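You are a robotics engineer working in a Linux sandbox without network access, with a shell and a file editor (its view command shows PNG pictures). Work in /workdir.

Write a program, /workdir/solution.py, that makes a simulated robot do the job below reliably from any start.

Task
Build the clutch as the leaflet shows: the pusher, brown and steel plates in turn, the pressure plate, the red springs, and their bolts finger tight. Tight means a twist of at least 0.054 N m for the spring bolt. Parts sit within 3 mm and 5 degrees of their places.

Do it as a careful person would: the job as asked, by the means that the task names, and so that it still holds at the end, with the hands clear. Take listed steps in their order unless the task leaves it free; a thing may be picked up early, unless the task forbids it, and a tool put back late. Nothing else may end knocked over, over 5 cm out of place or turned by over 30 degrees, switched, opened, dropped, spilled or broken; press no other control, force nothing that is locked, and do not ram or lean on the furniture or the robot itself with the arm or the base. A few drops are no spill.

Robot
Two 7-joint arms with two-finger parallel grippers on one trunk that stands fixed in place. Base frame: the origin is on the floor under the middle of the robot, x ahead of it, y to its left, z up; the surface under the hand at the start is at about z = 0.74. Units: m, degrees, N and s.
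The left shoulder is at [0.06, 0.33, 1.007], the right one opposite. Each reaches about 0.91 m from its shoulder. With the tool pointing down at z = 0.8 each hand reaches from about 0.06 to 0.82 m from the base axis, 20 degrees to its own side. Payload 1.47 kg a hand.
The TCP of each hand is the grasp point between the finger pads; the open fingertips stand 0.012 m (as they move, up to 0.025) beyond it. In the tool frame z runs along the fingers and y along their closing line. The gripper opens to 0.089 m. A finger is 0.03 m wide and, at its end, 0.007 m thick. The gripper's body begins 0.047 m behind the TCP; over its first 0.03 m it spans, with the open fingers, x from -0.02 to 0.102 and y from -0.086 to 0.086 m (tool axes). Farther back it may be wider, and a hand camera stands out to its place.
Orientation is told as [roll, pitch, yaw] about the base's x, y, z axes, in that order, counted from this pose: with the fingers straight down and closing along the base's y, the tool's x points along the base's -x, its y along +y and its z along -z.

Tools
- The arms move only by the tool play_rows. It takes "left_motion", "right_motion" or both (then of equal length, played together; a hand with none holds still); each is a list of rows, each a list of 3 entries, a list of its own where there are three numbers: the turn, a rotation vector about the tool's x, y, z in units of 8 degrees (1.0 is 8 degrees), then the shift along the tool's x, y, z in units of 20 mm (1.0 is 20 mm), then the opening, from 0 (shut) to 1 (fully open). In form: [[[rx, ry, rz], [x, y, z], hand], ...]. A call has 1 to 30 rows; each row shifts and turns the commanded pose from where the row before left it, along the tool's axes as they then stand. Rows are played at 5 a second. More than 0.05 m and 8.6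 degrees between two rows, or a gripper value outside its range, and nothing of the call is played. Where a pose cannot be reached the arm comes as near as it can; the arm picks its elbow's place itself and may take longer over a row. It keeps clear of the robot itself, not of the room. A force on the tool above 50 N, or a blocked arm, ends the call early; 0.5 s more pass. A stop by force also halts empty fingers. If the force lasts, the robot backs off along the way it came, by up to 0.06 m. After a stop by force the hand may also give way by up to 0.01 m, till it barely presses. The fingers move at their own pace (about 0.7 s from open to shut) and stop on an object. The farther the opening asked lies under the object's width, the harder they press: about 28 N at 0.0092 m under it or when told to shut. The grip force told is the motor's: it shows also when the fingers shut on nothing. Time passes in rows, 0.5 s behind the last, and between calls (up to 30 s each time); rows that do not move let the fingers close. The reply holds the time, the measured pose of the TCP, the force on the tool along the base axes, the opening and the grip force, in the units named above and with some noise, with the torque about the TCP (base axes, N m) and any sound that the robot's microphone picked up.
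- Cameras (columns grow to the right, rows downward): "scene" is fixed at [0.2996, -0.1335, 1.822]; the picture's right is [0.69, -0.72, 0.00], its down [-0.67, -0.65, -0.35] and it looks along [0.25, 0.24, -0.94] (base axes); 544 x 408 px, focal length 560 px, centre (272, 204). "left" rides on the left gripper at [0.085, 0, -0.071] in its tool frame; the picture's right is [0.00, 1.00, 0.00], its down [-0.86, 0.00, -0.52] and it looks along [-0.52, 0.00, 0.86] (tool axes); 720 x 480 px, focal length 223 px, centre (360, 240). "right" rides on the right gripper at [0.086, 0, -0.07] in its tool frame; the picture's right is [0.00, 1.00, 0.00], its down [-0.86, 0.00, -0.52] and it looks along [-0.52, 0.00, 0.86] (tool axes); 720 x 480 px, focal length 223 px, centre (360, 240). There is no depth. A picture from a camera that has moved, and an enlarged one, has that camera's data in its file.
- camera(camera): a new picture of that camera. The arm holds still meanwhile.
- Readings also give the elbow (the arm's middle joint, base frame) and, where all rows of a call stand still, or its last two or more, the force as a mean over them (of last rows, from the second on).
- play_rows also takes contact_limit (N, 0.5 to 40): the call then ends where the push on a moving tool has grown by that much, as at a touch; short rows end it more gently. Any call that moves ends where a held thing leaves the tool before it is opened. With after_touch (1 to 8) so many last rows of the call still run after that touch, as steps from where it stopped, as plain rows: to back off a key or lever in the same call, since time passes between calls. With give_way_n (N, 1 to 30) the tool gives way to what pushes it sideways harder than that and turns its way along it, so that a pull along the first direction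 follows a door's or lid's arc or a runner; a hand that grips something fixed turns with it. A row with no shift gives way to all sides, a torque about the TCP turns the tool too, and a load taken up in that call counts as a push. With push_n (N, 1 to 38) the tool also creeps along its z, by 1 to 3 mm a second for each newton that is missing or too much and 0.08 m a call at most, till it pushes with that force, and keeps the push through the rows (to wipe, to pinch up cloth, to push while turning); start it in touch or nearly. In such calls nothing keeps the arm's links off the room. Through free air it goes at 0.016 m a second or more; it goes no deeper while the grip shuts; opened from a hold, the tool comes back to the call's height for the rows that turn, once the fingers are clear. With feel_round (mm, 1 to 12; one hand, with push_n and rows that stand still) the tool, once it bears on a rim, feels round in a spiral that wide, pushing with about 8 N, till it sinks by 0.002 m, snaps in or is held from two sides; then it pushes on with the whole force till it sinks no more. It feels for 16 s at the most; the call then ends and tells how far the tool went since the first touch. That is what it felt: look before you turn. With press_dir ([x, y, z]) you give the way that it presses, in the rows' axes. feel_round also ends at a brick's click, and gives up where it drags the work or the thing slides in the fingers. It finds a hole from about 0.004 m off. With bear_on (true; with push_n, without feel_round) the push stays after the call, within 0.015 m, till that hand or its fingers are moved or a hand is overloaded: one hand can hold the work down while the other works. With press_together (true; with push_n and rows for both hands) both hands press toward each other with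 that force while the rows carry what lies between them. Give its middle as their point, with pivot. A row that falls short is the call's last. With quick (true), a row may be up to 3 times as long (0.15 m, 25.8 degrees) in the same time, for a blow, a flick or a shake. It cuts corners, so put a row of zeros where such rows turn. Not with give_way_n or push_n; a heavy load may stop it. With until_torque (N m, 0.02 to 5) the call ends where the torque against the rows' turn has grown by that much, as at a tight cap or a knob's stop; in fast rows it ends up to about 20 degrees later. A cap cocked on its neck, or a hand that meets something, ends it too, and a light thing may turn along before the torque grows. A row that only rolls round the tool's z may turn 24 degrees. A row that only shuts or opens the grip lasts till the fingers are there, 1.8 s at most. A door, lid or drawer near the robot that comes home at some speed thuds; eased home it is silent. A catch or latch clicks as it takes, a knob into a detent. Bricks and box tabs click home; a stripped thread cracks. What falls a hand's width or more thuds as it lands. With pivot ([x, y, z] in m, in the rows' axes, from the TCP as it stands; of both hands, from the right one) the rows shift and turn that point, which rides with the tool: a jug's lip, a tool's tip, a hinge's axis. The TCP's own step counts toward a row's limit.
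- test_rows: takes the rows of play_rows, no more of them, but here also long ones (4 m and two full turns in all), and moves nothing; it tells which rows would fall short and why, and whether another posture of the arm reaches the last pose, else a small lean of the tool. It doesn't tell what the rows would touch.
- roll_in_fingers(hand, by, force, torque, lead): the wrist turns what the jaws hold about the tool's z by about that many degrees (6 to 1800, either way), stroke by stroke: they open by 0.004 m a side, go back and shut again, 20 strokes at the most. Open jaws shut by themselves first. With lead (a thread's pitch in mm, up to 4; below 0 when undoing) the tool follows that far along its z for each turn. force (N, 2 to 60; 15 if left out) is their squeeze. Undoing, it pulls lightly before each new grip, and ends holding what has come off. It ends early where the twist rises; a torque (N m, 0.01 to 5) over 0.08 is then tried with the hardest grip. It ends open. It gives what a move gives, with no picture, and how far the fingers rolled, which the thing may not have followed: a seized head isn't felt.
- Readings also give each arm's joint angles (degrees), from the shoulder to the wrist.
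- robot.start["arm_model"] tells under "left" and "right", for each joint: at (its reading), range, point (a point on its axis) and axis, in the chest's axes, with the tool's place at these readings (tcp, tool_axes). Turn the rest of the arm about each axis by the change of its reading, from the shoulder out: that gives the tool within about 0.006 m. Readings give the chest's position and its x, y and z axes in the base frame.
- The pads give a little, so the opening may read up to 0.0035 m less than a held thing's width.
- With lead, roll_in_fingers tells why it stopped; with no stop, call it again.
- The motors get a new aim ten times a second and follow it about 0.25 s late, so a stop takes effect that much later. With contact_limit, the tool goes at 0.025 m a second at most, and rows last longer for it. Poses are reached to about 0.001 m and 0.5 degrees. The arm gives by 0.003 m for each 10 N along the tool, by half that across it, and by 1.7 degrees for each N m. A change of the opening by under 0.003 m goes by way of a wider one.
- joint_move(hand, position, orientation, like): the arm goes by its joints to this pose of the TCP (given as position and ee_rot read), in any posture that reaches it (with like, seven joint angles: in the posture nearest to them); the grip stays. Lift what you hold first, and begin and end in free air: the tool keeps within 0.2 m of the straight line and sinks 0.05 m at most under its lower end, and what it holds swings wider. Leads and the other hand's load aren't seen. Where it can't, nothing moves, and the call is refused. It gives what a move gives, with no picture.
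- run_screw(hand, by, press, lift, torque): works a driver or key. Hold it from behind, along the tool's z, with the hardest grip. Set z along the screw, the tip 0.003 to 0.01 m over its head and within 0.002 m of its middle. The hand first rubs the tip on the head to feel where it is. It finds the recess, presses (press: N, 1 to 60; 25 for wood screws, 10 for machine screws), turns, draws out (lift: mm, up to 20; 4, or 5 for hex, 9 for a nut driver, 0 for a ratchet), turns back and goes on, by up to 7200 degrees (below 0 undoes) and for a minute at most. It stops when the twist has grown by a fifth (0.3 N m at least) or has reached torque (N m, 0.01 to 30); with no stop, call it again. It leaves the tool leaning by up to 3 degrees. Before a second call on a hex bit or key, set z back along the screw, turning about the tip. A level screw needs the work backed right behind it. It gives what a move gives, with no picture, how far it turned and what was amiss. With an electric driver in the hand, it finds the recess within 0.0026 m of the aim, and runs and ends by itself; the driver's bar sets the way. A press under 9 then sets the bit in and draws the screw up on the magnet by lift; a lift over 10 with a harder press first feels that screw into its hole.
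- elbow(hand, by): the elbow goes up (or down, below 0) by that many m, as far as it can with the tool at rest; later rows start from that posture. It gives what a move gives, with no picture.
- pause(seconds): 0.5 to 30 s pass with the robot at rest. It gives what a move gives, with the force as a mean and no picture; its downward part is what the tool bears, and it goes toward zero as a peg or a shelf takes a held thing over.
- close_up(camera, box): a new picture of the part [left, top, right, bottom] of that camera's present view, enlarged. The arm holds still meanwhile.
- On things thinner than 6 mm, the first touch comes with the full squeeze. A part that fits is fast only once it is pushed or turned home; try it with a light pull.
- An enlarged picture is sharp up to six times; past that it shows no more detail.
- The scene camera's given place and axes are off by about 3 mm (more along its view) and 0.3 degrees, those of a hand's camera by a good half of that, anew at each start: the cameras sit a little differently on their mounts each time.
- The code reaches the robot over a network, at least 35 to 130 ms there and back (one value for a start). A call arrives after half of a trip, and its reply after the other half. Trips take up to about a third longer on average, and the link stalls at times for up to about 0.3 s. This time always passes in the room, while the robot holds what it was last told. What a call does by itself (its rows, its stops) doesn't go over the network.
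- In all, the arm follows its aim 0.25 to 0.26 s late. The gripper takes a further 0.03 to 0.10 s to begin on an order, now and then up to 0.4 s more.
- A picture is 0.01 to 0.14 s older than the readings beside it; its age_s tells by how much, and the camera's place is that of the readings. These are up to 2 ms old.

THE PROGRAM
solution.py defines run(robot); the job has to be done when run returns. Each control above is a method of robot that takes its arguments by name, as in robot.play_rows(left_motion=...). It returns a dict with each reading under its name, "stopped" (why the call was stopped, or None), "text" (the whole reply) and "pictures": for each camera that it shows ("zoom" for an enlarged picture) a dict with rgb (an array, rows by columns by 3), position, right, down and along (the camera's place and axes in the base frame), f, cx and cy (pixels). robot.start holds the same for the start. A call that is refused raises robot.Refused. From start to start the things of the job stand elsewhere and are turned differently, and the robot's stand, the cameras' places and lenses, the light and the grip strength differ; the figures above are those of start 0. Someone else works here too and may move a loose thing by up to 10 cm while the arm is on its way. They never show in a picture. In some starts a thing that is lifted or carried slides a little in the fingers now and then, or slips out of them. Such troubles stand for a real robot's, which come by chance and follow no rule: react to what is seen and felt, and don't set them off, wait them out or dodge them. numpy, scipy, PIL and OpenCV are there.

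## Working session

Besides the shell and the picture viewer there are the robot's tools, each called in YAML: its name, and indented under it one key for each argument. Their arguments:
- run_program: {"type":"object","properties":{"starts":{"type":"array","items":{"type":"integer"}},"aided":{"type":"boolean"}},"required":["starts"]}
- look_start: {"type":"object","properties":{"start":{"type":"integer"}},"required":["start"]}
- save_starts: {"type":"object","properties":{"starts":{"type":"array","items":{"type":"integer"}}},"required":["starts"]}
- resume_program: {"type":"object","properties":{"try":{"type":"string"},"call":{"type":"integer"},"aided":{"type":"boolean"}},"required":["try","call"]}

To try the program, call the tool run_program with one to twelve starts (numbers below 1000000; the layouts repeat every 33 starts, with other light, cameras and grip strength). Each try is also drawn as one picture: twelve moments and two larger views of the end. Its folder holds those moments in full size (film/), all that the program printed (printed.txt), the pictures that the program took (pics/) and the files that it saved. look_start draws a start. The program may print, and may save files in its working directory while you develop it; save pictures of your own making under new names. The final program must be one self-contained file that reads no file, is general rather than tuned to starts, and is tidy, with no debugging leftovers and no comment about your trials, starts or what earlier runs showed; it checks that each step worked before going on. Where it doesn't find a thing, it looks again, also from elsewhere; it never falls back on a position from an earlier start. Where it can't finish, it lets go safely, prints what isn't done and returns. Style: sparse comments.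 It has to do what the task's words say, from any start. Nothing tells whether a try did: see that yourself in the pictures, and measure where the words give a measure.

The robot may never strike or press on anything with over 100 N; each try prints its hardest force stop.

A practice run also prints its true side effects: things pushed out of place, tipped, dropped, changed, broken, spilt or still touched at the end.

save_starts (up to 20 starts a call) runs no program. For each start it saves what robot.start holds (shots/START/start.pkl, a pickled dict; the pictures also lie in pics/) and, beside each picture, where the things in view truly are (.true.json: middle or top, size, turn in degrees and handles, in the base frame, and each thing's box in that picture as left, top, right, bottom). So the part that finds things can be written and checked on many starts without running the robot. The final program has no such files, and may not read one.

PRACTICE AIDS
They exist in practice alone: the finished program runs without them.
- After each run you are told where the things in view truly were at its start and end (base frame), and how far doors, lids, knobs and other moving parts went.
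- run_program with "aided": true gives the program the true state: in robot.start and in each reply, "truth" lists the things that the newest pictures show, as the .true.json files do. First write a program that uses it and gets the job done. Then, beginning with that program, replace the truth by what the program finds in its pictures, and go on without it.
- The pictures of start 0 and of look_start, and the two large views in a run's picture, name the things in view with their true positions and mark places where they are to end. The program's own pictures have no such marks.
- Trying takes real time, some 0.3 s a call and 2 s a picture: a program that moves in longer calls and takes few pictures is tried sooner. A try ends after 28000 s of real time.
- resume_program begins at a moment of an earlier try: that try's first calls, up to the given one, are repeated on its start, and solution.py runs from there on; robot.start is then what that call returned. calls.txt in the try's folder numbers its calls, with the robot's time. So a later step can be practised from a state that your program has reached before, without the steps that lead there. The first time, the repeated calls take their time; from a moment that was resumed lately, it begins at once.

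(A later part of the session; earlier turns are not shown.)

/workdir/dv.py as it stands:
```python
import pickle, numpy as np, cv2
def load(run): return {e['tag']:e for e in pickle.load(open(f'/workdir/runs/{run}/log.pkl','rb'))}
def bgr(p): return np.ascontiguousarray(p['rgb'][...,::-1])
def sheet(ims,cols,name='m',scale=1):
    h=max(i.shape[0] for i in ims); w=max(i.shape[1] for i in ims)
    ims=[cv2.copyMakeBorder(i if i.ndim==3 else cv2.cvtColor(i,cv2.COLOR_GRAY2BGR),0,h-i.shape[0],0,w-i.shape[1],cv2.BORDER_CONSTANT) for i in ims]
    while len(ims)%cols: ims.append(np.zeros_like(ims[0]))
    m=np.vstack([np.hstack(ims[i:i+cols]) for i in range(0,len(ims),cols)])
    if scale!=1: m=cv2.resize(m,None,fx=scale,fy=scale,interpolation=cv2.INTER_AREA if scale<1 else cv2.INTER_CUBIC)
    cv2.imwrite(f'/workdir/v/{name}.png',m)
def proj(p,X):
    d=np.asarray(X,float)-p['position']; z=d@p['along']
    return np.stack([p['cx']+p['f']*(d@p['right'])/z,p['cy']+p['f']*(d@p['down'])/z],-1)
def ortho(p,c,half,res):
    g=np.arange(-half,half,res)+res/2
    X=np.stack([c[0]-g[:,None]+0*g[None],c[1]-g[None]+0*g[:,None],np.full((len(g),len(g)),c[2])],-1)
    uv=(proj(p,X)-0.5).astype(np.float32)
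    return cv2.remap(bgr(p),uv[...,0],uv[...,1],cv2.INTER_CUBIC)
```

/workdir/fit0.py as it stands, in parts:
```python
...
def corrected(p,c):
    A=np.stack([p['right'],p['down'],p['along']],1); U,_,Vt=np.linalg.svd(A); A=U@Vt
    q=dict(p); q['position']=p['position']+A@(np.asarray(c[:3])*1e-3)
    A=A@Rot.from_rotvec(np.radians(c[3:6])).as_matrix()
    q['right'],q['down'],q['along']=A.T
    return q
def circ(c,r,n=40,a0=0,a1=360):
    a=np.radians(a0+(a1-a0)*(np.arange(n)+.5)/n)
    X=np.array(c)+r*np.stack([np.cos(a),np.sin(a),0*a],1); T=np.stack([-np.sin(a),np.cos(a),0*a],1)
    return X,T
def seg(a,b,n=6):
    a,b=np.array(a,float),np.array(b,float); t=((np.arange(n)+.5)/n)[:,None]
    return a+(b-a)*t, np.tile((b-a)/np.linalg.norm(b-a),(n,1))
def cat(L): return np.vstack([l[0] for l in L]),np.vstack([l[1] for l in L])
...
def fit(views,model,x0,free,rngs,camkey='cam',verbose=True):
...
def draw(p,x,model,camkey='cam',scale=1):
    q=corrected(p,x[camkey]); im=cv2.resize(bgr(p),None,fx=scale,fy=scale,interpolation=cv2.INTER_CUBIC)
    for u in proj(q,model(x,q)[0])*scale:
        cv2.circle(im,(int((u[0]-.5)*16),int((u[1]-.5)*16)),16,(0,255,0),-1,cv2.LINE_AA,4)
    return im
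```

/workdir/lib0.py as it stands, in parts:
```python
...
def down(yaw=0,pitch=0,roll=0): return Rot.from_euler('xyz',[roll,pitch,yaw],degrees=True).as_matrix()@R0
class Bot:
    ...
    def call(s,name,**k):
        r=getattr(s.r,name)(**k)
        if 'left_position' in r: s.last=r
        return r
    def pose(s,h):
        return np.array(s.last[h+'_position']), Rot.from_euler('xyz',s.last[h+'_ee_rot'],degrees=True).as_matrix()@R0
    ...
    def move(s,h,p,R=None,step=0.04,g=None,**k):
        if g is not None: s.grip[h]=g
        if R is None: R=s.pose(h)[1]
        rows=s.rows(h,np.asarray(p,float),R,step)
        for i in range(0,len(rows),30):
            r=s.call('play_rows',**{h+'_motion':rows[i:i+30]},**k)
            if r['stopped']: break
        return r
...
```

run_program:
  starts: [1]

```text
start 1: the program ran to its end; ended at 241 s after 255 calls; force stops 0; side effects: none; picture: runs/008_start1/film.png
truly, at the start (base frame, m): clutch basket middle [0.517, 0.053, 0.788], turned -82.0 degrees; friction plate middle [0.498, 0.403, 0.761], turned -91.0 degrees; friction plate middle [0.495, 0.263, 0.761], turned -82.0 degrees; friction plate middle [0.638, 0.399, 0.761], turned -105.0 degrees; friction plate middle [0.635, 0.259, 0.761], turned -86.0 degrees; steel plate middle [0.526, -0.131, 0.761], turned -84.0 degrees; steel plate middle [0.524, -0.271, 0.761], turned -95.0 degrees; steel plate middle [0.666, -0.133, 0.761], turned -79.0 degrees; pressure plate middle [0.664, -0.273, 0.771], turned -81.0 degrees; clutch pusher middle [0.759, 0.012, 0.751], turned -16.0 degrees; clutch spring middle [0.751, 0.241, 0.753], turned 60.0 degrees; clutch spring middle [0.346, 0.033, 0.753], turned 77.0 degrees; clutch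 spring middle [0.672, 0.04, 0.761], turned 90.0 degrees; clutch spring middle [0.612, 0.019, 0.748], turned 99.0 degrees; spring bolt middle [0.693, 0.162, 0.752], turned -106.0 degrees; spring bolt middle [0.772, 0.325, 0.752], turned -54.0 degrees
truly, at the end (base frame, m): clutch basket middle [0.517, 0.053, 0.788], turned -82.0 degrees; friction plate middle [0.498, 0.403, 0.761], turned -91.0 degrees; friction plate middle [0.495, 0.263, 0.761], turned -82.0 degrees; friction plate middle [0.638, 0.399, 0.761], turned -105.0 degrees; friction plate middle [0.635, 0.259, 0.761], turned -86.0 degrees; steel plate middle [0.526, -0.131, 0.761], turned -84.0 degrees; steel plate middle [0.524, -0.271, 0.761], turned -95.0 degrees; steel plate middle [0.666, -0.133, 0.761], turned -79.0 degrees; pressure plate middle [0.664, -0.273, 0.771], turned -81.0 degrees; clutch pusher middle [0.759, 0.012, 0.751], turned -16.0 degrees; clutch spring middle [0.751, 0.241, 0.753], turned 60.0 degrees; clutch spring middle [0.346, 0.033, 0.753], turned 77.0 degrees; clutch spring middle [0.672, 0.04, 0.761], turned 90.0 degrees; clutch spring middle [0.612, 0.019, 0.748], turned 99.0 degrees; spring bolt middle [0.693, 0.162, 0.752], turned -106.0 degrees; spring bolt middle [0.772, 0.325, 0.752], turned -54.0 degrees
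{'stopped': None, 'text': 'left hand would fall short: row 1, 2 (row 1: joint 7 at its end (1 is at the shoulder); short by 0.0 m and 89.0 degrees; another posture of the arm reaches the last pose)', 'left hand would fall short': 'row 1, 2 (row 1: joint 7 at its end (1 is at the shoulder); short by 0.0 m and 89.0 degrees; another posture of the arm reaches the last pose)', 'pictures': {}}
0.0135 0 4 tip 0.8347 [-0.6 -1. ] [-0.2, 0.5, 0.1] 0.0137 True
0.0135 8 14 tip 0.8353 [0.5 0.1] [-0.3, -0.8, 0.8] 0.0137 True
0.0135 13 2 tip 0.8352 [0.6 1.2] [0.0, -0.4, -0.1] 0.0137 True
0.0135 20 14 tip 0.825 [-0.2 -1.6] [0.9, -0.3, 0.9] 0.0137 True
0.0135 30 3 tip 0.8283 [ 1.1 -1.6] [-0.8, 0.0, 1.4] 0.0137 True
0.0135 45 14 tip 0.8283 [ 0.1 -0.5] [0.2, -0.4, 1.2] 0.0137 True
0.018 0 14 tip 0.836 [-0.2 -0.8] [0.2, -0.4, 1.1] 0.0175 True
0.018 8 4 tip 0.8352 [-0.2  0.3] [-1.1, 0.6, 0.2] 0.0175 True
0.018 13 14 tip 0.8194 [-0.8 -0.1] [-2.2, 0.0, -0.2] 0.0175 True
0.018 20 0 tip 0.826 [ 0.3 -1.3] [-0.2, -0.3, -0.1] 0.0175 True
0.018 30 14 tip 0.8281 [0.1 0.1] [0.0, -0.2, 0.3] 0.0175 True
0.018 45 14 tip 0.8285 [ 0.3 -0.6] [-1.1, 0.0, -0.1] 0.0175 True
0.022 0 14 tip 0.8363 [ 0.8 -0.6] [-0.1, -0.7, 0.2] 0.0217 True
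0.022 8 14 tip 0.8361 [0.1 1.2] [-0.3, -0.1, 0.5] 0.0217 True
0.022 13 7 tip 0.836 [ 0.1 -0.7] [-0.7, 0.2, -0.3] 0.0217 True
0.022 20 12 tip 0.8345 [ 0.8 -0.3] [-0.4, -0.6, 0.8] 0.0217 True
0.022 30 14 tip 0.828 [-0.1 -0.4] [0.2, -0.5, 0.1] 0.0217 True
0.022 45 1 tip 0.8285 [-0.3  1.1] [-0.6, -0.2, -0.7] 0.0217 True
0.04 [ 0.  -0.1 -0. ] [ 0.1  0.  -0. ] [-0.1 -0.   0. ]
0.08 [ 0.9  0.3 -0.2] [ 0.9  0.7 -0.1] [-0.3 -0.   1.1]
0.12 [ 0.4  0.3 -0. ] [0.3 1.3 0. ] [-0.9 -0.5  0.9]
0.16 [ 3.5 -0.3  0.2] [-0.3  3.1 -1.1] [-0.6 -0.1  3.7]
```

```bash
cd /workdir; cat > exp.py <<'E'
import pickle
def run(robot):
    b=Bot(robot); t0=time.time()
    b.move('right',[0.40,-0.35,1.05],down())
    T=np.array([0.5178,0.0535,0.90]); R=down(20); log=[]
    b.move('left',T,R); rng=np.random.default_rng(1)
    def step(tag,d,rv,n=1,z=0):
        p,Q=b.pose('left'); j=b.last['left_joint angles']
        r=b.call('play_rows',left_motion=[[list(map(float,np.degrees(rv)/8/n)),list(map(float,Q.T@d/0.02/n)),1.0]]*n+[[[0,0,0],[0,0,0],1.0]]*z)
        p2,Q2=b.pose('left')
        log.append((tag,d*1000,np.degrees(rv),(p-T)*1000,(p2-T)*1000,np.degrees(Rot.from_matrix(R.T@Q2).as_rotvec()),np.array(r['left_joint angles'])))
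    for gain,rg in ((1,1),(0.5,0.5),(0.5,0),(0.25,0)):
        for i in range(40):
            p,Q=b.pose('left'); step(f'g{gain} {rg}',gain*(T-p),rg*Rot.from_matrix(Q.T@R).as_rotvec())
    for s in (0.03,0.06,0.1,0.15,0.25):
        for i in range(16): step(f's{s}',np.array([0,0,s*1e-3*(1 if i<8 else -1)]),np.zeros(3))
    for a in (0.02,0.1,0.5):
        for i in range(10): step(f'r{a}',np.zeros(3),np.radians([0,0,a*(-1)**i]))
    pickle.dump(log,open('log.pkl','wb')); print(time.time()-t0,len(log))
E
cat lib0.py exp.py > solution.py
```

```text
(no output)
```

run_program:
  starts: [1]

```text
start 1: the program ran to its end; ended at 211 s after 272 calls; force stops 0; side effects: none; picture: runs/009_start1/film.png
truly, at the start (base frame, m): clutch basket middle [0.517, 0.053, 0.788], turned -82.0 degrees; friction plate middle [0.498, 0.403, 0.761], turned -91.0 degrees; friction plate middle [0.495, 0.263, 0.761], turned -82.0 degrees; friction plate middle [0.638, 0.399, 0.761], turned -105.0 degrees; friction plate middle [0.635, 0.259, 0.761], turned -86.0 degrees; steel plate middle [0.526, -0.131, 0.761], turned -84.0 degrees; steel plate middle [0.524, -0.271, 0.761], turned -95.0 degrees; steel plate middle [0.666, -0.133, 0.761], turned -79.0 degrees; pressure plate middle [0.664, -0.273, 0.771], turned -81.0 degrees; clutch pusher middle [0.759, 0.012, 0.751], turned -16.0 degrees; clutch spring middle [0.751, 0.241, 0.753], turned 60.0 degrees; clutch spring middle [0.346, 0.033, 0.753], turned 77.0 degrees; clutch spring middle [0.672, 0.04, 0.761], turned 90.0 degrees; clutch spring middle [0.612, 0.019, 0.748], turned 99.0 degrees; spring bolt middle [0.693, 0.162, 0.752], turned -106.0 degrees; spring bolt middle [0.772, 0.325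, 0.752], turned -54.0 degrees
truly, at the end (base frame, m): clutch basket middle [0.517, 0.053, 0.788], turned -82.0 degrees; friction plate middle [0.498, 0.403, 0.761], turned -91.0 degrees; friction plate middle [0.495, 0.263, 0.761], turned -82.0 degrees; friction plate middle [0.638, 0.399, 0.761], turned -105.0 degrees; friction plate middle [0.635, 0.259, 0.761], turned -86.0 degrees; steel plate middle [0.526, -0.131, 0.761], turned -84.0 degrees; steel plate middle [0.524, -0.271, 0.761], turned -95.0 degrees; steel plate middle [0.666, -0.133, 0.761], turned -79.0 degrees; pressure plate middle [0.664, -0.273, 0.771], turned -81.0 degrees; clutch pusher middle [0.759, 0.012, 0.751], turned -16.0 degrees; clutch spring middle [0.751, 0.241, 0.753], turned 60.0 degrees; clutch spring middle [0.346, 0.033, 0.753], turned 77.0 degrees; clutch spring middle [0.672, 0.04, 0.761], turned 90.0 degrees; clutch spring middle [0.612, 0.019, 0.748], turned 99.0 degrees; spring bolt middle [0.693, 0.162, 0.752], turned -106.0 degrees; spring bolt middle [0.772, 0.325, 0.752], turned -54.0 degrees
228.22537469863892 270
```

```bash
cd /workdir; python3 - <<'E'
import pickle,numpy as np
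np.set_printoptions(precision=2,suppress=True,linewidth=200)
L=pickle.load(open('runs/009_start1/log.pkl','rb'))
tags=list(dict.fromkeys(l[0] for l in L))
for t in tags:
    A=[l for l in L if l[0]==t][3:]
    d,e0,e1,rv=[np.array([l[i] for l in A]) for i in (1,3,4,5)]
    n=e1-e0-d
    print(t,'err rms',np.sqrt((e1**2).mean(0)),'innov',np.sqrt((n**2).mean(0)),'lag1',((n[1:]*n[:-1]).sum()/(n**2).sum()).round(2),'rot',rv.std(0),'P',(np.hypot(e1[:,0],e1[:,1])<.36).mean().round(2))
for l in L[45:60]+L[176:186]: print(l[0],l[1],l[4],l[4]-l[3]-l[1],l[5],l[6])
E
```

```text
g1 1 err rms [0.56 0.53 0.5 ] innov [0.56 0.53 0.5 ] lag1 -0.35 rot [0.2  0.21 0.26] P 0.22
g0.5 0.5 err rms [0.45 0.4  0.47] innov [0.5  0.42 0.53] lag1 -0.31 rot [0.15 0.21 0.08] P 0.27
g0.5 0 err rms [0.5  0.44 0.57] innov [0.52 0.49 0.54] lag1 -0.17 rot [0.05 0.05 0.  ] P 0.16
g0.25 0 err rms [0.39 0.46 0.38] innov [0.42 0.46 0.35] lag1 -0.17 rot [0.04 0.05 0.02] P 0.51
s0.03 err rms [0.2 0.  0.1] innov [0.   0.   0.03] lag1 0.77 rot [0.   0.05 0.  ] P 1.0
s0.06 err rms [0.46 0.36 1.08] innov [0.26 0.36 0.3 ] lag1 -0.25 rot [0.03 0.05 0.  ] P 0.15
s0.1 err rms [0.54 0.29 1.2 ] innov [0.4  0.37 0.7 ] lag1 -0.48 rot [0.04 0.05 0.  ] P 0.38
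s0.15 err rms [0.56 0.42 1.25] innov [0.75 0.38 0.33] lag1 -0.16 rot [0.05 0.04 0.  ] P 0.0
s0.25 err rms [0.56 0.29 1.24] innov [0.44 0.12 0.44] lag1 -0.22 rot [0.04 0.03 0.  ] P 0.0
r0.02 err rms [0.51 0.61 0.56] innov [0.25 0.49 0.43] lag1 -0.04 rot [0.04 0.03 0.04] P 0.0
r0.1 err rms [0.6  0.3  0.56] innov [0.67 0.33 0.62] lag1 -0.25 rot [0.05 0.03 0.  ] P 0.14
r0.5 err rms [0.96 0.52 0.81] innov [0.57 0.15 0.57] lag1 -0.02 rot [0.05 0.05 0.3 ] P 0.0
g0.5 0.5 [-0.55 -0.1   0.3 ] [-0.5  0.1  0.4] [-1.05  0.    0.7 ] [ 0.2  0.3 -0.3] [ 152.3  -37.  -109.1  105.8  -38.1   65.9 -103.1]
g0.5 0.5 [ 0.25 -0.05 -0.2 ] [-0.1  0.5  0.4] [0.15 0.45 0.2 ] [ 0.   0.1 -0. ] [ 152.5  -37.  -109.2  105.7  -38.3   66.1 -103.2]
g0.5 0.5 [ 0.05 -0.25 -0.2 ] [ 0.6 -0.4  0.1] [ 0.65 -0.65 -0.1 ] [ 0.   0.1 -0. ] [ 152.7  -37.1 -109.3  105.4  -38.4   66.2 -103.2]
g0.5 0.5 [-0.3   0.2  -0.05] [ 0.5 -0.4  0.1] [ 0.2  -0.2   0.05] [ 0.   0.1 -0. ] [ 152.7  -37.1 -109.3  105.5  -38.4   66.2 -103.2]
g0.5 0.5 [-0.25  0.2  -0.05] [-0.4  0.1  0.2] [-0.65  0.3   0.15] [-0.   0.1  0.1] [ 152.4  -37.  -109.1  105.8  -38.4   66.1 -103.2]
g0.5 0.5 [ 0.2  -0.05 -0.1 ] [-0.6  0.1 -1.1] [-0.4   0.05 -1.2 ] [ 0.   0.1 -0. ] [ 152.5  -37.1 -109.2  105.8  -38.5   66.  -103.1]
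g0.5 0.5 [ 0.3  -0.05  0.55] [-0.8 -0.2  0.9] [-0.5  -0.25  1.45] [-0.   0.1  0.1] [ 152.4  -37.  -109.   105.7  -38.3   66.2 -103.2]
g0.5 0.5 [ 0.4   0.1  -0.45] [-0.6  0.1  0.1] [-0.2   0.2  -0.35] [ 0.   0.1 -0. ] [ 152.4  -37.1 -109.1  105.7  -38.4   66.1 -103.2]
g0.5 0.5 [ 0.3  -0.05 -0.05] [ 0.5 -0.4  0. ] [ 0.8  -0.45 -0.05] [ 0.   0.1 -0. ] [ 152.7  -37.2 -109.2  105.5  -38.5   66.2 -103.2]
g0.5 0.5 [-0.25  0.2   0.  ] [0.1 0.7 0.5] [-0.15  0.9   0.5 ] [-0.1 -0.3 -0. ] [ 152.4  -36.8 -109.1  105.9  -38.7   66.  -102.9]
g0.5 0.5 [-0.05 -0.35 -0.25] [-0.1  0.2  0.5] [-0.15 -0.15  0.25] [-0.1 -0.3 -0. ] [ 152.4  -36.8 -109.   105.9  -38.7   66.  -102.9]
g0.5 0.5 [ 0.05 -0.1  -0.25] [-0.1  0.2  0.5] [-0.05  0.1   0.25] [-0.1 -0.3 -0. ] [ 152.4  -36.8 -109.   105.9  -38.7   66.  -102.9]
g0.5 0.5 [ 0.05 -0.1  -0.25] [ 0.5 -0.1 -0.1] [ 0.55 -0.2  -0.35] [ 0.3  0.1 -0. ] [ 152.3  -37.2 -109.   105.8  -38.6   65.8 -103.1]
g0.5 0.5 [-0.25  0.05  0.05] [-0.4 -1.2  0.1] [-0.65 -1.15  0.15] [ 0.3  0.1 -0. ] [ 152.4  -37.1 -108.9  105.9  -38.5   65.8 -103. ]
g0.5 0.5 [ 0.2   0.6  -0.05] [ 0.3 -0.1  0.1] [0.5  0.5  0.05] [-0.1  0.1  0. ] [ 152.7  -37.2 -109.2  105.4  -38.6   66.4 -103. ]
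s0.06 [0.   0.   0.06] [0.2 0.  0.1] [ 0.    0.   -0.06] [ 0.2 -0.2  0. ] [ 152.3  -37.  -108.9  106.   -38.8   65.8 -102.9]
s0.06 [0.   0.   0.06] [0.2 0.  0.1] [ 0.    0.   -0.06] [ 0.2 -0.2  0. ] [ 152.3  -37.  -108.9  106.   -38.8   65.8 -102.9]
s0.06 [0.   0.   0.06] [0.2 0.  0.1] [ 0.    0.   -0.06] [ 0.2 -0.2  0. ] [ 152.3  -37.  -108.9  106.   -38.8   65.8 -102.9]
s0.06 [0.   0.   0.06] [-0.4 -0.9  0.4] [-0.6  -0.9   0.24] [ 0.1 -0.3  0. ] [ 152.4  -37.  -108.9  105.9  -38.8   65.8 -102.8]
s0.06 [0.   0.   0.06] [0.  0.  1.4] [0.4  0.9  0.94] [ 0.2 -0.2  0. ] [ 152.2  -36.9 -108.8  105.9  -38.7   65.9 -102.9]
s0.06 [0.   0.   0.06] [0.  0.1 1.3] [ 0.    0.1  -0.16] [ 0.2 -0.3  0. ] [ 152.2  -36.9 -108.8  105.9  -38.7   65.9 -102.9]
s0.06 [0.   0.   0.06] [-0.6  0.3  1.2] [-0.6   0.2  -0.16] [ 0.2 -0.3  0. ] [ 152.   -36.9 -108.7  106.1  -38.7   65.8 -102.9]
s0.06 [0.   0.   0.06] [-0.5  0.3  1. ] [ 0.1   0.   -0.26] [ 0.2 -0.2  0. ] [ 152.1  -36.9 -108.7  106.1  -38.7   65.8 -102.9]
s0.06 [ 0.    0.   -0.06] [-0.5  0.3  1.1] [0.   0.   0.16] [ 0.2 -0.3  0. ] [ 152.1  -36.9 -108.7  106.1  -38.7   65.8 -102.9]
s0.06 [ 0.    0.   -0.06] [-0.5  0.3  1. ] [ 0.    0.   -0.04] [ 0.2 -0.2  0. ] [ 152.1  -36.9 -108.7  106.1  -38.7   65.8 -102.9]
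```

```bash
cd /workdir; cat > m4.py <<'E'
from fit0 import *
L=load('005_start1'); x1=pickle.load(open('x1.pkl','rb'))
def side(p,c,z0,z1,half=0.014,res=0.00005):
    c=np.array(c); d=c-p['position']; d[2]=0; d/=np.linalg.norm(d); s=np.array([-d[1],d[0],0])
    a=np.arange(-half,half,res); z=np.arange(z1,z0,-res); A,Z=np.meshgrid(a,z)
    X=c*[1,1,0]+A[...,None]*s+Z[...,None]*[0,0,1]
    uv=(proj(p,X)-.5).astype(np.float32); im=cv2.remap(bgr(p),uv[...,0],uv[...,1],cv2.INTER_CUBIC); im=(255*(im/255.)**.7).astype(np.uint8)
    return im
def bolt(x,q):
    c=[x['x'],x['y']]; a=np.degrees(np.arctan2(q['position'][1]*1000-c[1],q['position'][0]*1000-c[0]))
    out=[circ([*c,x['zw1']],x['rw'],20,a+60,a+300),circ([*c,x['zw0']],x['rw'],14,a-85,a+85)]
    H=[np.array([c[0]+x['rh']*np.cos(np.radians(x['yaw']+60*k)),c[1]+x['rh']*np.sin(np.radians(x['yaw']+60*k)),x['zt']]) for k in range(7)]
    out+=[seg(H[k],H[k+1],4) for k in range(6)]
    if q['along'][2]>-.7:
        out+=[circ([*c,x['z0']],x['rs'],8,a-80,a+80)]
        for s in (-90,90):
            p=np.array(c)+x['rs']*np.array([np.cos(np.radians(a+s)),np.sin(np.radians(a+s))]); out+=[seg([*p,741],[*p,746],5)]
    X,T=cat(out); return X/1000,T
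V=[L[k]['pic'] for k in ('bolt','bolt_low')]
x=dict(x=772.5,y=325.3,zw0=754,zw1=755.5,rw=9.5,rh=5.8,zt=764,yaw=-54,z0=740,rs=2.5,cam=x1['cam'])
x=fit(V,bolt,x,['x','y','yaw'],[14,8]); x=fit(V,bolt,x,['x','y','yaw','zw0','zw1','rw','rh','zt','z0','rs'],[6,4,3]); ims=[draw(v,x,bolt)[90:390,210:510] for v in V]
def spring(x,q):
    c=[x['x'],x['y']]; a=np.degrees(np.arctan2(q['position'][1]*1000-c[1],q['position'][0]*1000-c[0]))
    X,T=cat([circ([*c,766],x['ro'],30),circ([*c,766],x['ri'],30),circ([*c,x['z0']],x['ro'],14,a-80,a+80)]); return X/1000,T
V=[L['spring_low']['pic']]; x=dict(x=751.5,y=241.3,ro=8.5,ri=5.5,z0=740,cam=x1['cam'])
x=fit(V,spring,x,['x','y'],[14,8]); x=fit(V,spring,x,['x','y','ro','ri','z0'],[5,3]); ims+=[draw(V[0],x,spring)[80:380,210:510]]
def push(x,q):
    c=[x['x'],x['y']]; a=np.degrees(np.arctan2(q['position'][1]*1000-c[1],q['position'][0]*1000-c[0]))
    X,T=cat([circ([*c,760.5],x['ro'],30,a+90,a+270),circ([*c,x['z1']],x['ro'],14,a-80,a+80),circ([*c,740.5],x['rs'],10,a-80,a+80)]); return X/1000,T
V=[L['pusher']['pic']]; x=dict(x=759.5,y=12,ro=8.5,rs=3.5,z1=751,cam=np.zeros(6))
x=fit(V,push,x,['x','y'],[14,8]); x=fit(V,push,x,['x','y','ro','rs','z1'],[8,5,3]); ims+=[draw(V[0],x,push)[90:390,210:510]]
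q=corrected(L['b_top5']['pic'],x1['cam']); o=ortho(q,np.array([x1['x'],x1['y'],796])/1000,0.015,0.0001)
for r in (3,4,5): cv2.circle(o,(150,150),r*10,(0,255,0),1)
ims+=[o]
sheet(ims,5,scale=1.3)
E
python3 m4.py
```

```text
med 1.83 {'x': 772.19, 'y': 325.36, 'yaw': -54.63}
med 0.2 {'x': 772.72, 'y': 325.37, 'yaw': -55.18, 'zw0': 754.61, 'zw1': 754.53, 'rw': 9.48, 'rh': 5.79, 'zt': 762.78, 'z0': 740.66, 'rs': 2.82}
med 1.0 {'x': 749.87, 'y': 241.97}
med 0.38 {'x': 749.96, 'y': 242.01, 'ro': 8.43, 'ri': 5.77, 'z0': 740.39}
med 1.57 {'x': 760.16, 'y': 12.13}
med 0.07 {'x': 759.3, 'y': 12.12, 'ro': 8.4, 'rs': 2.9, 'z1': 752.73}
```

View /workdir/v/m.png

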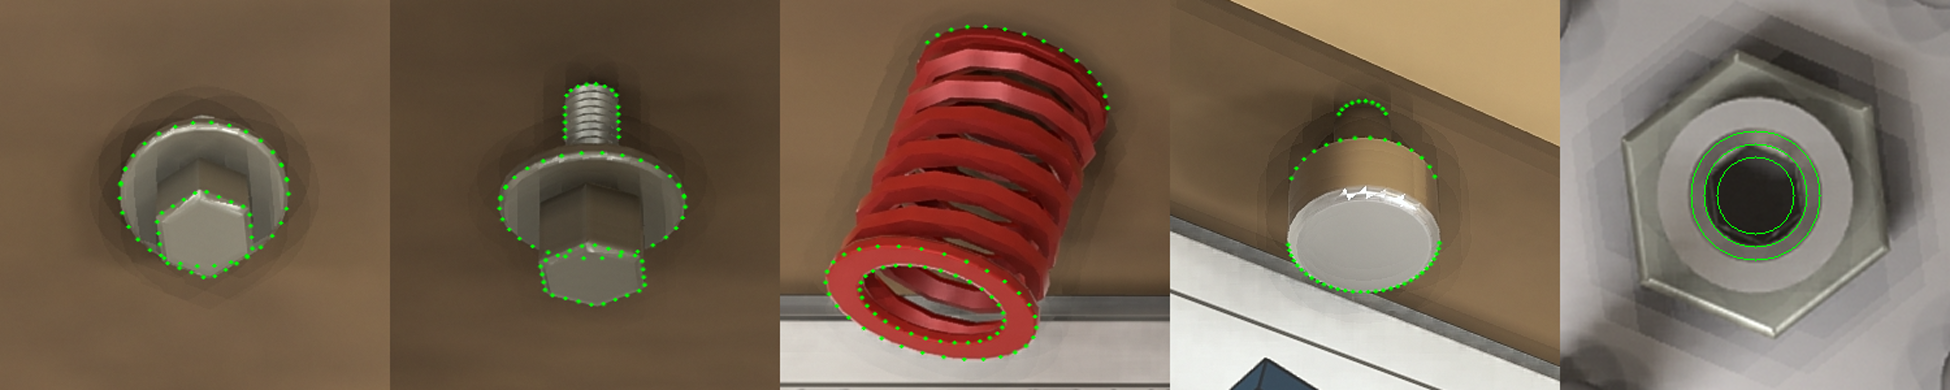

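```bash
cd /workdir; cat > m5.py <<'E'
from fit0 import *
import json
L=load('005_start1'); x1=pickle.load(open('x1.pkl','rb'))
def grid(o,c,half,res,step=0.01):
    for gx in np.arange(np.ceil((c[0]-half)/step),(c[0]+half)/step):
        for gy in np.arange(np.ceil((c[1]-half)/step),(c[1]+half)/step):
            u,v=int((c[1]+half-gy*step)/res),int((c[0]+half-gx*step)/res)
            big=gx%5==0 and gy%5==0
            cv2.circle(o,(u,v),1,(0,0,255) if big else (0,255,0),-1)
            if big: cv2.putText(o,f'{gx*step*1000:.0f},{gy*step*1000:.0f}',(u+2,v-2),0,.35,(255,255,255))
    return o
c=np.array([0.70,0.06,0.748])
ims=[grid(ortho(corrected(L[k]['pic'],x1['cam']),c,0.1,0.00025),c,0.1,0.00025)[100:] for k in ('k_top','k_obl')]
sheet(ims,2)
E
python3 m5.py
```

```text
(no output)
```

View /workdir/v/m.png

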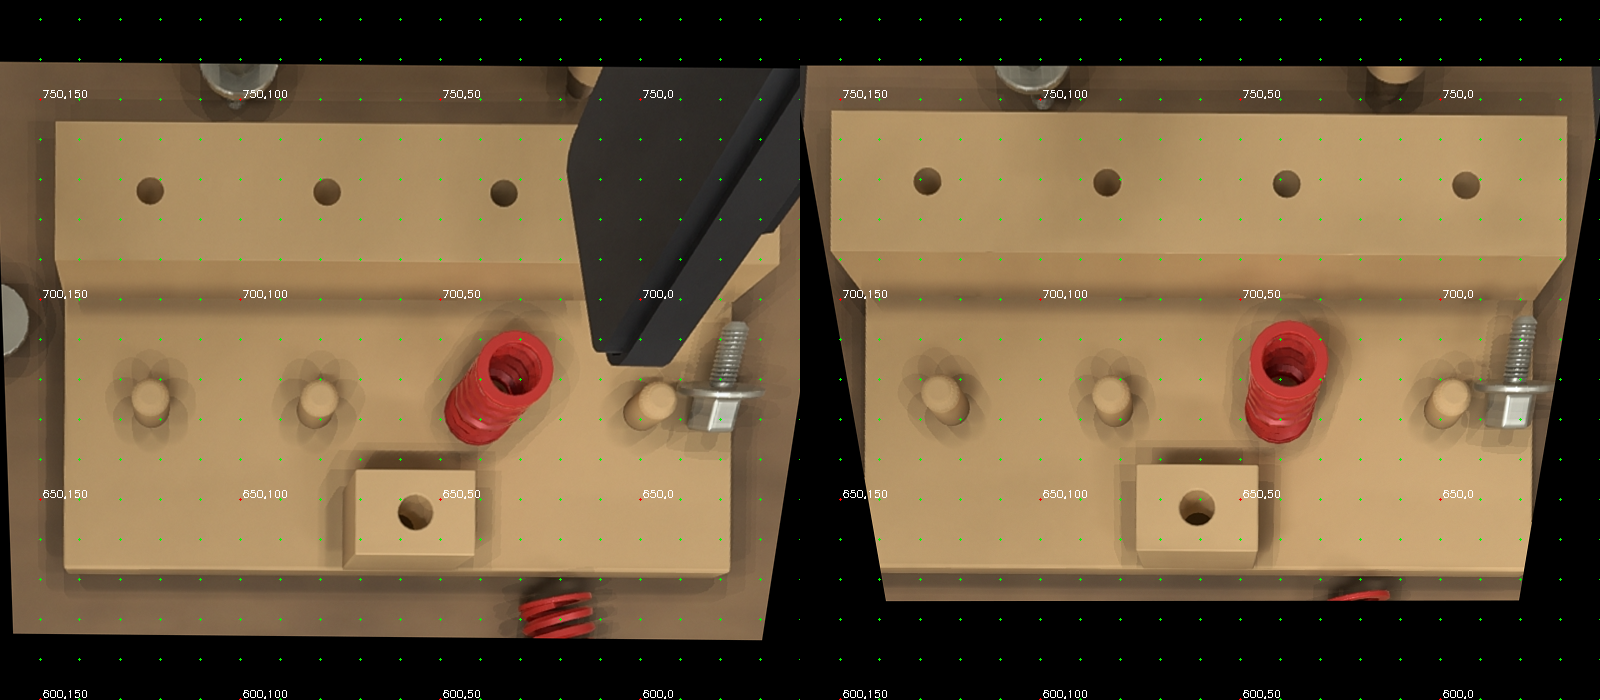

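```bash
cd /workdir; cat > m6.py <<'E'
from fit0 import *
import json
L=load('005_start1'); x1=pickle.load(open('x1.pkl','rb'))
def rect(x,u0,u1,v0,v1,z,n=8):
    a=np.radians(x['yaw']); R=np.array([[np.cos(a),-np.sin(a)],[np.sin(a),np.cos(a)]])
    P=[np.array([*(np.array([x['x'],x['y']])+R@np.array(p)),z]) for p in ((u0,v0),(u1,v0),(u1,v1),(u0,v1),(u0,v0))]
    return [seg(P[i],P[i+1],n) for i in range(4)]
def P(x,u,v,z):
    a=np.radians(x['yaw']); return [x['x']+u*np.cos(a)-v*np.sin(a),x['y']+u*np.sin(a)+v*np.cos(a),z]
def rack(x,q):
    out=rect(x,-50,18,-83,83,748)[::2]+rect(x,-50,18,-83,83,748)[3:]+rect(x,x['b0'],x['b1'],-83,83,x['zb'])+rect(x,-50,-30,-14,14,x['zp'],4)
    for v in (-63,-21,21,63): out+=[circ(P(x,x['uh'],v,x['zb']),x['rh'],8),circ(P(x,x['ug'],v,x['zg']),x['rg'],8)]
    out+=[circ(P(x,-40,0,x['zp']),x['rp'],10)]
    X,T=cat(out); return X/1000,T
x=dict(x=682,y=61,yaw=-.3,b0=18,b1=50,zb=768,zp=764,uh=34,rh=3.2,ug=-10,zg=760,rg=4.3,rp=4,cam=x1['cam'])
V=[L[k]['pic'] for k in ('k_top','k_obl','b_low')]
x=fit(V,rack,x,['x','y','yaw','zb','zp','zg'],[14,10,6]); x=fit(V,rack,x,[k for k in x if k!='cam'],[5,3,2]); ims=[draw(V[1],x,rack)]
S=pickle.load(open('shots/1/start.pkl','rb'))['pictures']
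def ray(p,uv): 
    d=p['along']+p['right']*(uv[0]-p['cx'])/p['f']+p['down']*(uv[1]-p['cy'])/p['f']; return p['position'],d
def onz(p,uv,z): o,d=ray(p,uv); return o+d*(z-o[2])/d[2]
print('leaflet bottom',onz(S['scene'],(134,186),.74),onz(S['scene'],(311,126),.74))
def leaf(x,q):
    c,s=np.cos(np.radians(x['lean'])),np.sin(np.radians(x['lean']))
    pt=lambda v,h:P(x,h*c,v,x['z0']+h*s)
    X,T=cat([seg(pt(-x['w'],0),pt(x['w'],0),30),seg(pt(-x['w'],0),pt(-x['w'],x['h']),20),seg(pt(x['w'],0),pt(x['w'],x['h']),20),seg(pt(-x['w'],x['h']),pt(x['w'],x['h']),20)]); return X/1000,T
a,b_=onz(S['scene'],(134,186),.74),onz(S['scene'],(311,126),.74); m=(a+b_)/2*1000
x=dict(x=m[0],y=m[1],yaw=0,z0=742,lean=58,w=np.linalg.norm(a-b_)*500,h=300,cam=np.zeros(6))
V=[S['scene'],S['left'],S['right']]+[L[k]['pic'] for k in ('b_low2','b_low','spring_low')]
x=fit(V,leaf,x,['x','y','yaw','lean','w','h'],[20,14,10,6]); x=fit(V,leaf,x,['x','y','yaw','lean','w','h','z0'],[6,4,3])
ims+=[draw(V[0],x,leaf),draw(V[2],x,leaf),draw(V[5],x,leaf)]
sheet(ims,2,scale=.8)
E
python3 m6.py
```

```text
med 0.8 {'x': 682.63, 'y': 60.2, 'yaw': -0.29, 'zb': 765.26, 'zp': 764.93, 'zg': 755.15}
med 0.0 {'x': 682.47, 'y': 60.21, 'yaw': -0.26, 'b0': 18.53, 'b1': 50.71, 'zb': 764.9, 'zp': 765.04, 'uh': 34.63, 'rh': 3.12, 'ug': -9.97, 'zg': 755.4, 'rg': 4.4, 'rp': 4.05}
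leaflet bottom [0.76164932 0.27096063 0.74      ] [ 0.74554344 -0.13911321  0.74      ]
med 0.22 {'x': 779.93, 'y': 51.53, 'yaw': 1.69, 'lean': 58.15, 'w': 210.4, 'h': 272.72}
med 0.01 {'x': 777.41, 'y': 52.75, 'yaw': 1.46, 'lean': 57.74, 'w': 210.04, 'h': 269.8, 'z0': 744.6}
```

View /workdir/v/m.png

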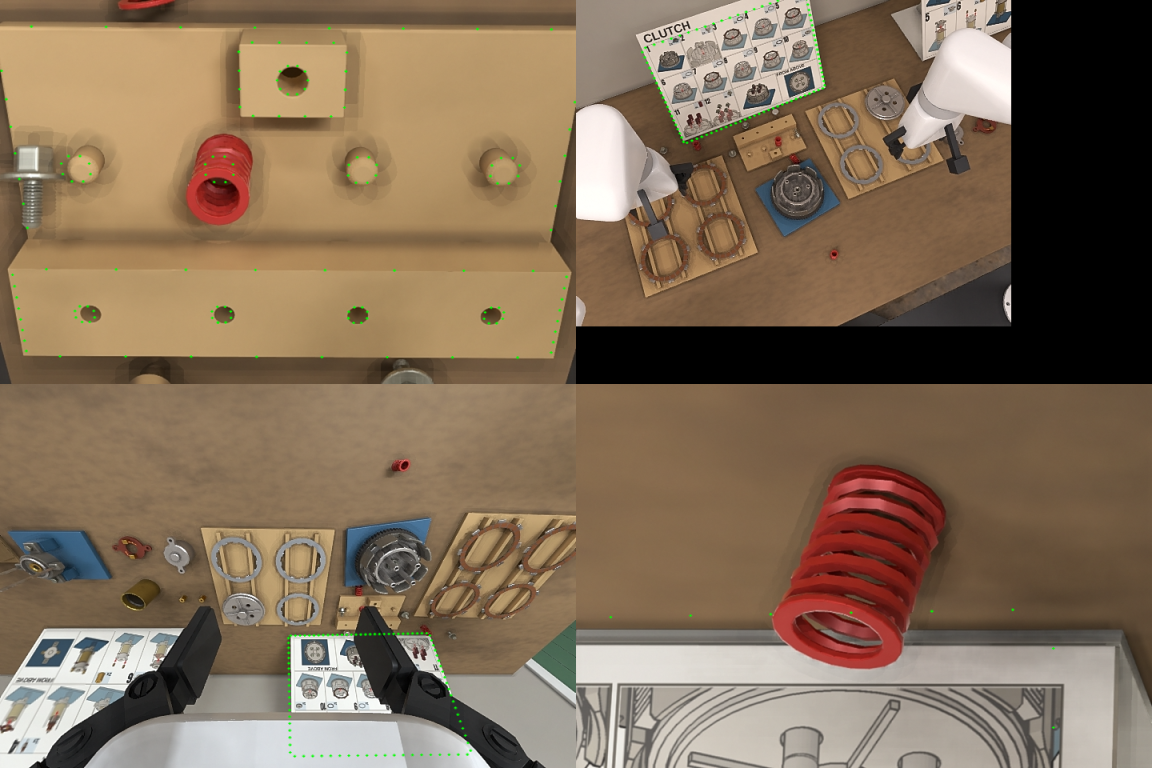

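```bash
mkdir -p /workdir/src && cd /workdir
cat > src/a_base.py <<'E'
"""Builds the clutch: pusher, brown and steel plates in turn, pressure plate, springs, bolts."""
import itertools
from dataclasses import dataclass

import cv2
import numpy as np
from numpy.lib.stride_tricks import sliding_window_view
from scipy.spatial.transform import Rotation

MM = 1e-3
X, Y, Z = np.eye(3)
TABLE = 0.74
TOOL_DOWN = np.diag([-1.0, 1.0, -1.0])


class Trouble(Exception):
    """A step did not work out."""


# ---------------------------------------------------------------- geometry

def unit(v):
    return v / (np.linalg.norm(v, axis=-1, keepdims=True) + 1e-12)


def wrap(angle, period=360.0):
    return (angle + period / 2) % period - period / 2


def bearing(v):
    return np.degrees(np.arctan2(v[1], v[0]))


def heading(angle):
    a = np.radians(angle)
    return np.stack([np.cos(a), np.sin(a), 0 * a], -1)


def between(a, b):
    return np.degrees(np.arccos(np.clip(unit(a) @ unit(b), -1, 1)))


def spin(rotvec):
    return cv2.Rodrigues(np.asarray(rotvec, float))[0]


def turn(axis, angle):
    return spin(unit(axis) * np.radians(angle))


def rotvec_of(R):
    return Rotation.from_matrix(R).as_rotvec()


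def swing(a, b):
    """The shortest rotation that takes direction a to direction b."""
    axis = np.cross(a, b)
    if np.linalg.norm(axis) < 1e-9:
        axis = np.cross(a, X if abs(a[0]) < 0.9 else Y)
    return turn(axis, between(a, b))


def axes_from(y, z):
    z = unit(z)
    y = unit(y - z * (y @ z))
    return np.stack([np.cross(y, z), y, z], 1)


@dataclass
class Pose:
    p: np.ndarray
    R: np.ndarray

    def __matmul__(self, other):
        return Pose(self.p + self.R @ other.p, self.R @ other.R)

    def inverse(self):
        return Pose(-self.R.T @ self.p, self.R.T)

    def at(self, points):
        return self.p + np.asarray(points) @ self.R.T

    def local(self, points):
        return (np.asarray(points) - self.p) @ self.R

    def shifted(self, by):
        return Pose(self.p + by, self.R)

    def rolled(self, angle):
        return Pose(self.p, self.R @ turn(Z, angle))

    @property
    def axis(self):
        return self.R[:, 2]

    @property
    def yaw(self):
        return bearing(self.R[:, 0])

    @property
    def tilt(self):
        return between(self.axis, Z)


def flat(x, y, z, yaw=0.0):
    return Pose(np.array([x, y, z], float), turn(Z, yaw))


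def pointing_down(yaw):
    return turn(Z, yaw) @ TOOL_DOWN


E
cat > exp.py <<'E'
import pickle,time
SH={'left':np.array([.06,.33,1.007]),'right':np.array([.06,-.33,1.007])}
class A0:
    def __init__(s,robot,h,st): s.r,s.h,s.st,s.g=robot,h,st,1.; s.side=1 if h=='left' else -1
    @property
    def pose(s):
        r=s.st['r']; return Pose(np.array(r[s.h+'_position']),Rotation.from_euler('xyz',r[s.h+'_ee_rot'],degrees=True).as_matrix()@TOOL_DOWN)
    def split(s,P):
        S=swing(-Z,P.axis); yaw=bearing((S.T@P.R@TOOL_DOWN)[:,0]); mid=bearing(P.p-SH[s.h])+s.side*160
        return rotvec_of(S),mid+wrap(yaw-mid)
    def reach(s,P):
        d=P.local(SH[s.h])+[0,0,.247]; return np.hypot(np.hypot(d[0],d[1])-.076,d[2])
    def move(s,T):
        P=s.pose; (s0,y0),(s1,y1)=s.split(P),s.split(T)
        n=max(1,int(np.ceil(max(np.linalg.norm(T.p-P.p)/.04,np.hypot(np.degrees(np.linalg.norm(s1-s0)),y1-y0)/7.8))))
        rows=[]; C=P
        for t in np.arange(1,n+1)/n:
            N=Pose(P.p+(T.p-P.p)*t,spin(s0+(s1-s0)*t)@pointing_down(y0+(y1-y0)*t)); D=C.inverse()@N; C=N
            rows.append([(np.degrees(rotvec_of(D.R))/8).tolist(),(D.p/.02).tolist(),s.g])
        for i in range(0,n,30):
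            r=s.st['r']=s.r.play_rows(**{s.h+'_motion':rows[i:i+30]})
            if r['stopped']: print('STOP',r['stopped'])
        e=np.linalg.norm(s.pose.p-T.p)
        if e>.008: print('short',s.h,T.p.round(3),round(e,3),round(s.reach(T),3),r[s.h+'_joint angles'])
    def zoom(s,pt,z):
        d=s.pose.local(pt)-[.086,0,-.07]; al=d@[-.5173,0,.8558]
        u,v=360+223*d[1]/al,240+223*(d@[-.8558,0,-.5173])/al; w,h=360/z,240/z
        u,v=np.clip(u,w,720-w),np.clip(v,h,480-h)
        return s.r.close_up(camera=s.h,box=[float(q) for q in (u-w,v-h,u+w,v+h)])
def run(robot):
    t0=time.time(); st={'r':robot.start}; A={h:A0(robot,h,st) for h in SH}; log=[]; T=robot.start['truth']
    def keep(a,r,tag,**k):
        p=dict(r['pictures']['zoom']); p['rgb']=cv2.imencode('.png',p['rgb'])[1]
        log.append(dict(tag=tag,hand=a.h,pic=p,pose=(a.pose.p,a.pose.R),joints=st['r'][a.h+'_joint angles'],truth=r.get('truth'),**k))
    park={'left':Pose(np.array([.36,.42,1.08]),pointing_down(170)),'right':Pose(np.array([.36,-.38,1.08]),pointing_down(-170))}
    for h,y in (('left',.27),('right',-.17)):
        a=A[h]
        for x in (.44,.65):
            a.move(Pose(np.array([x,y,1.12]),pointing_down(180))); keep(a,robot.close_up(camera=h,box=[180,0,540,240]),'survey')
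        a.move(park[h])
    B=np.array([t for t in T if t['name']=='clutch basket'][0]['centre'])+[0,0,.02]
    for h in ('left','right'):
        a=A[h]; out=bearing(B-SH[h])
        for dy,pt,lean in ((160,(.086,0,.11),0),(160,(0,0,.10),0),(70,(.03,0,.16),0),(70,(.0,0,.11),25),(250,(.03,0,.10),0)):
            R=pointing_down(out+a.side*dy)@turn(Y,lean)
            a.move(Pose(B-R@pt,R)); keep(a,a.zoom(B,2.2 if pt[0]>.05 else 2.6),'basket')
        todo=[t for t in T if t['name']!='clutch basket' and (t['centre'][1]>0)==(h=='left')]
        seen=set()
        for t in sorted(todo,key=lambda t:t['centre'][1]):
            small=t['size'][0]<.05
            if not small and t['name'] in seen: continue
            seen.add(t['name']); c=np.array(t['centre']); out=bearing(c-SH[h])
            spots=((.055,.08,.14),(.055,-.08,.14),(.12,0,.14)) if small else ((.086,0,.13),(0,0,.13))
            for lean in (0,10,20,30):
                R=pointing_down(out+180)@turn(Y,lean); P=[Pose(c-R@s,R) for s in spots]
                if max(a.reach(q) for q in P)<.625: break
            P=[q.shifted(Z*max(0,.885-q.p[2])) for q in P]
            for q in P: a.move(q); keep(a,a.zoom(c,6 if small else 2.3),t['name'],thing=t,lean=lean)
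        a.move(park[h])
    pickle.dump(log,open('log.pkl','wb')); print(round(time.time()-t0),len(log))
E
cat src/a_base.py exp.py > solution.py; python3 -c "
exec(open('solution.py').read())
print((pointing_down(180)@turn(Y,20)).round(2))"
```

```text
[[ 0.94 -0.    0.34]
 [-0.   -1.   -0.  ]
 [ 0.34  0.   -0.94]]
```

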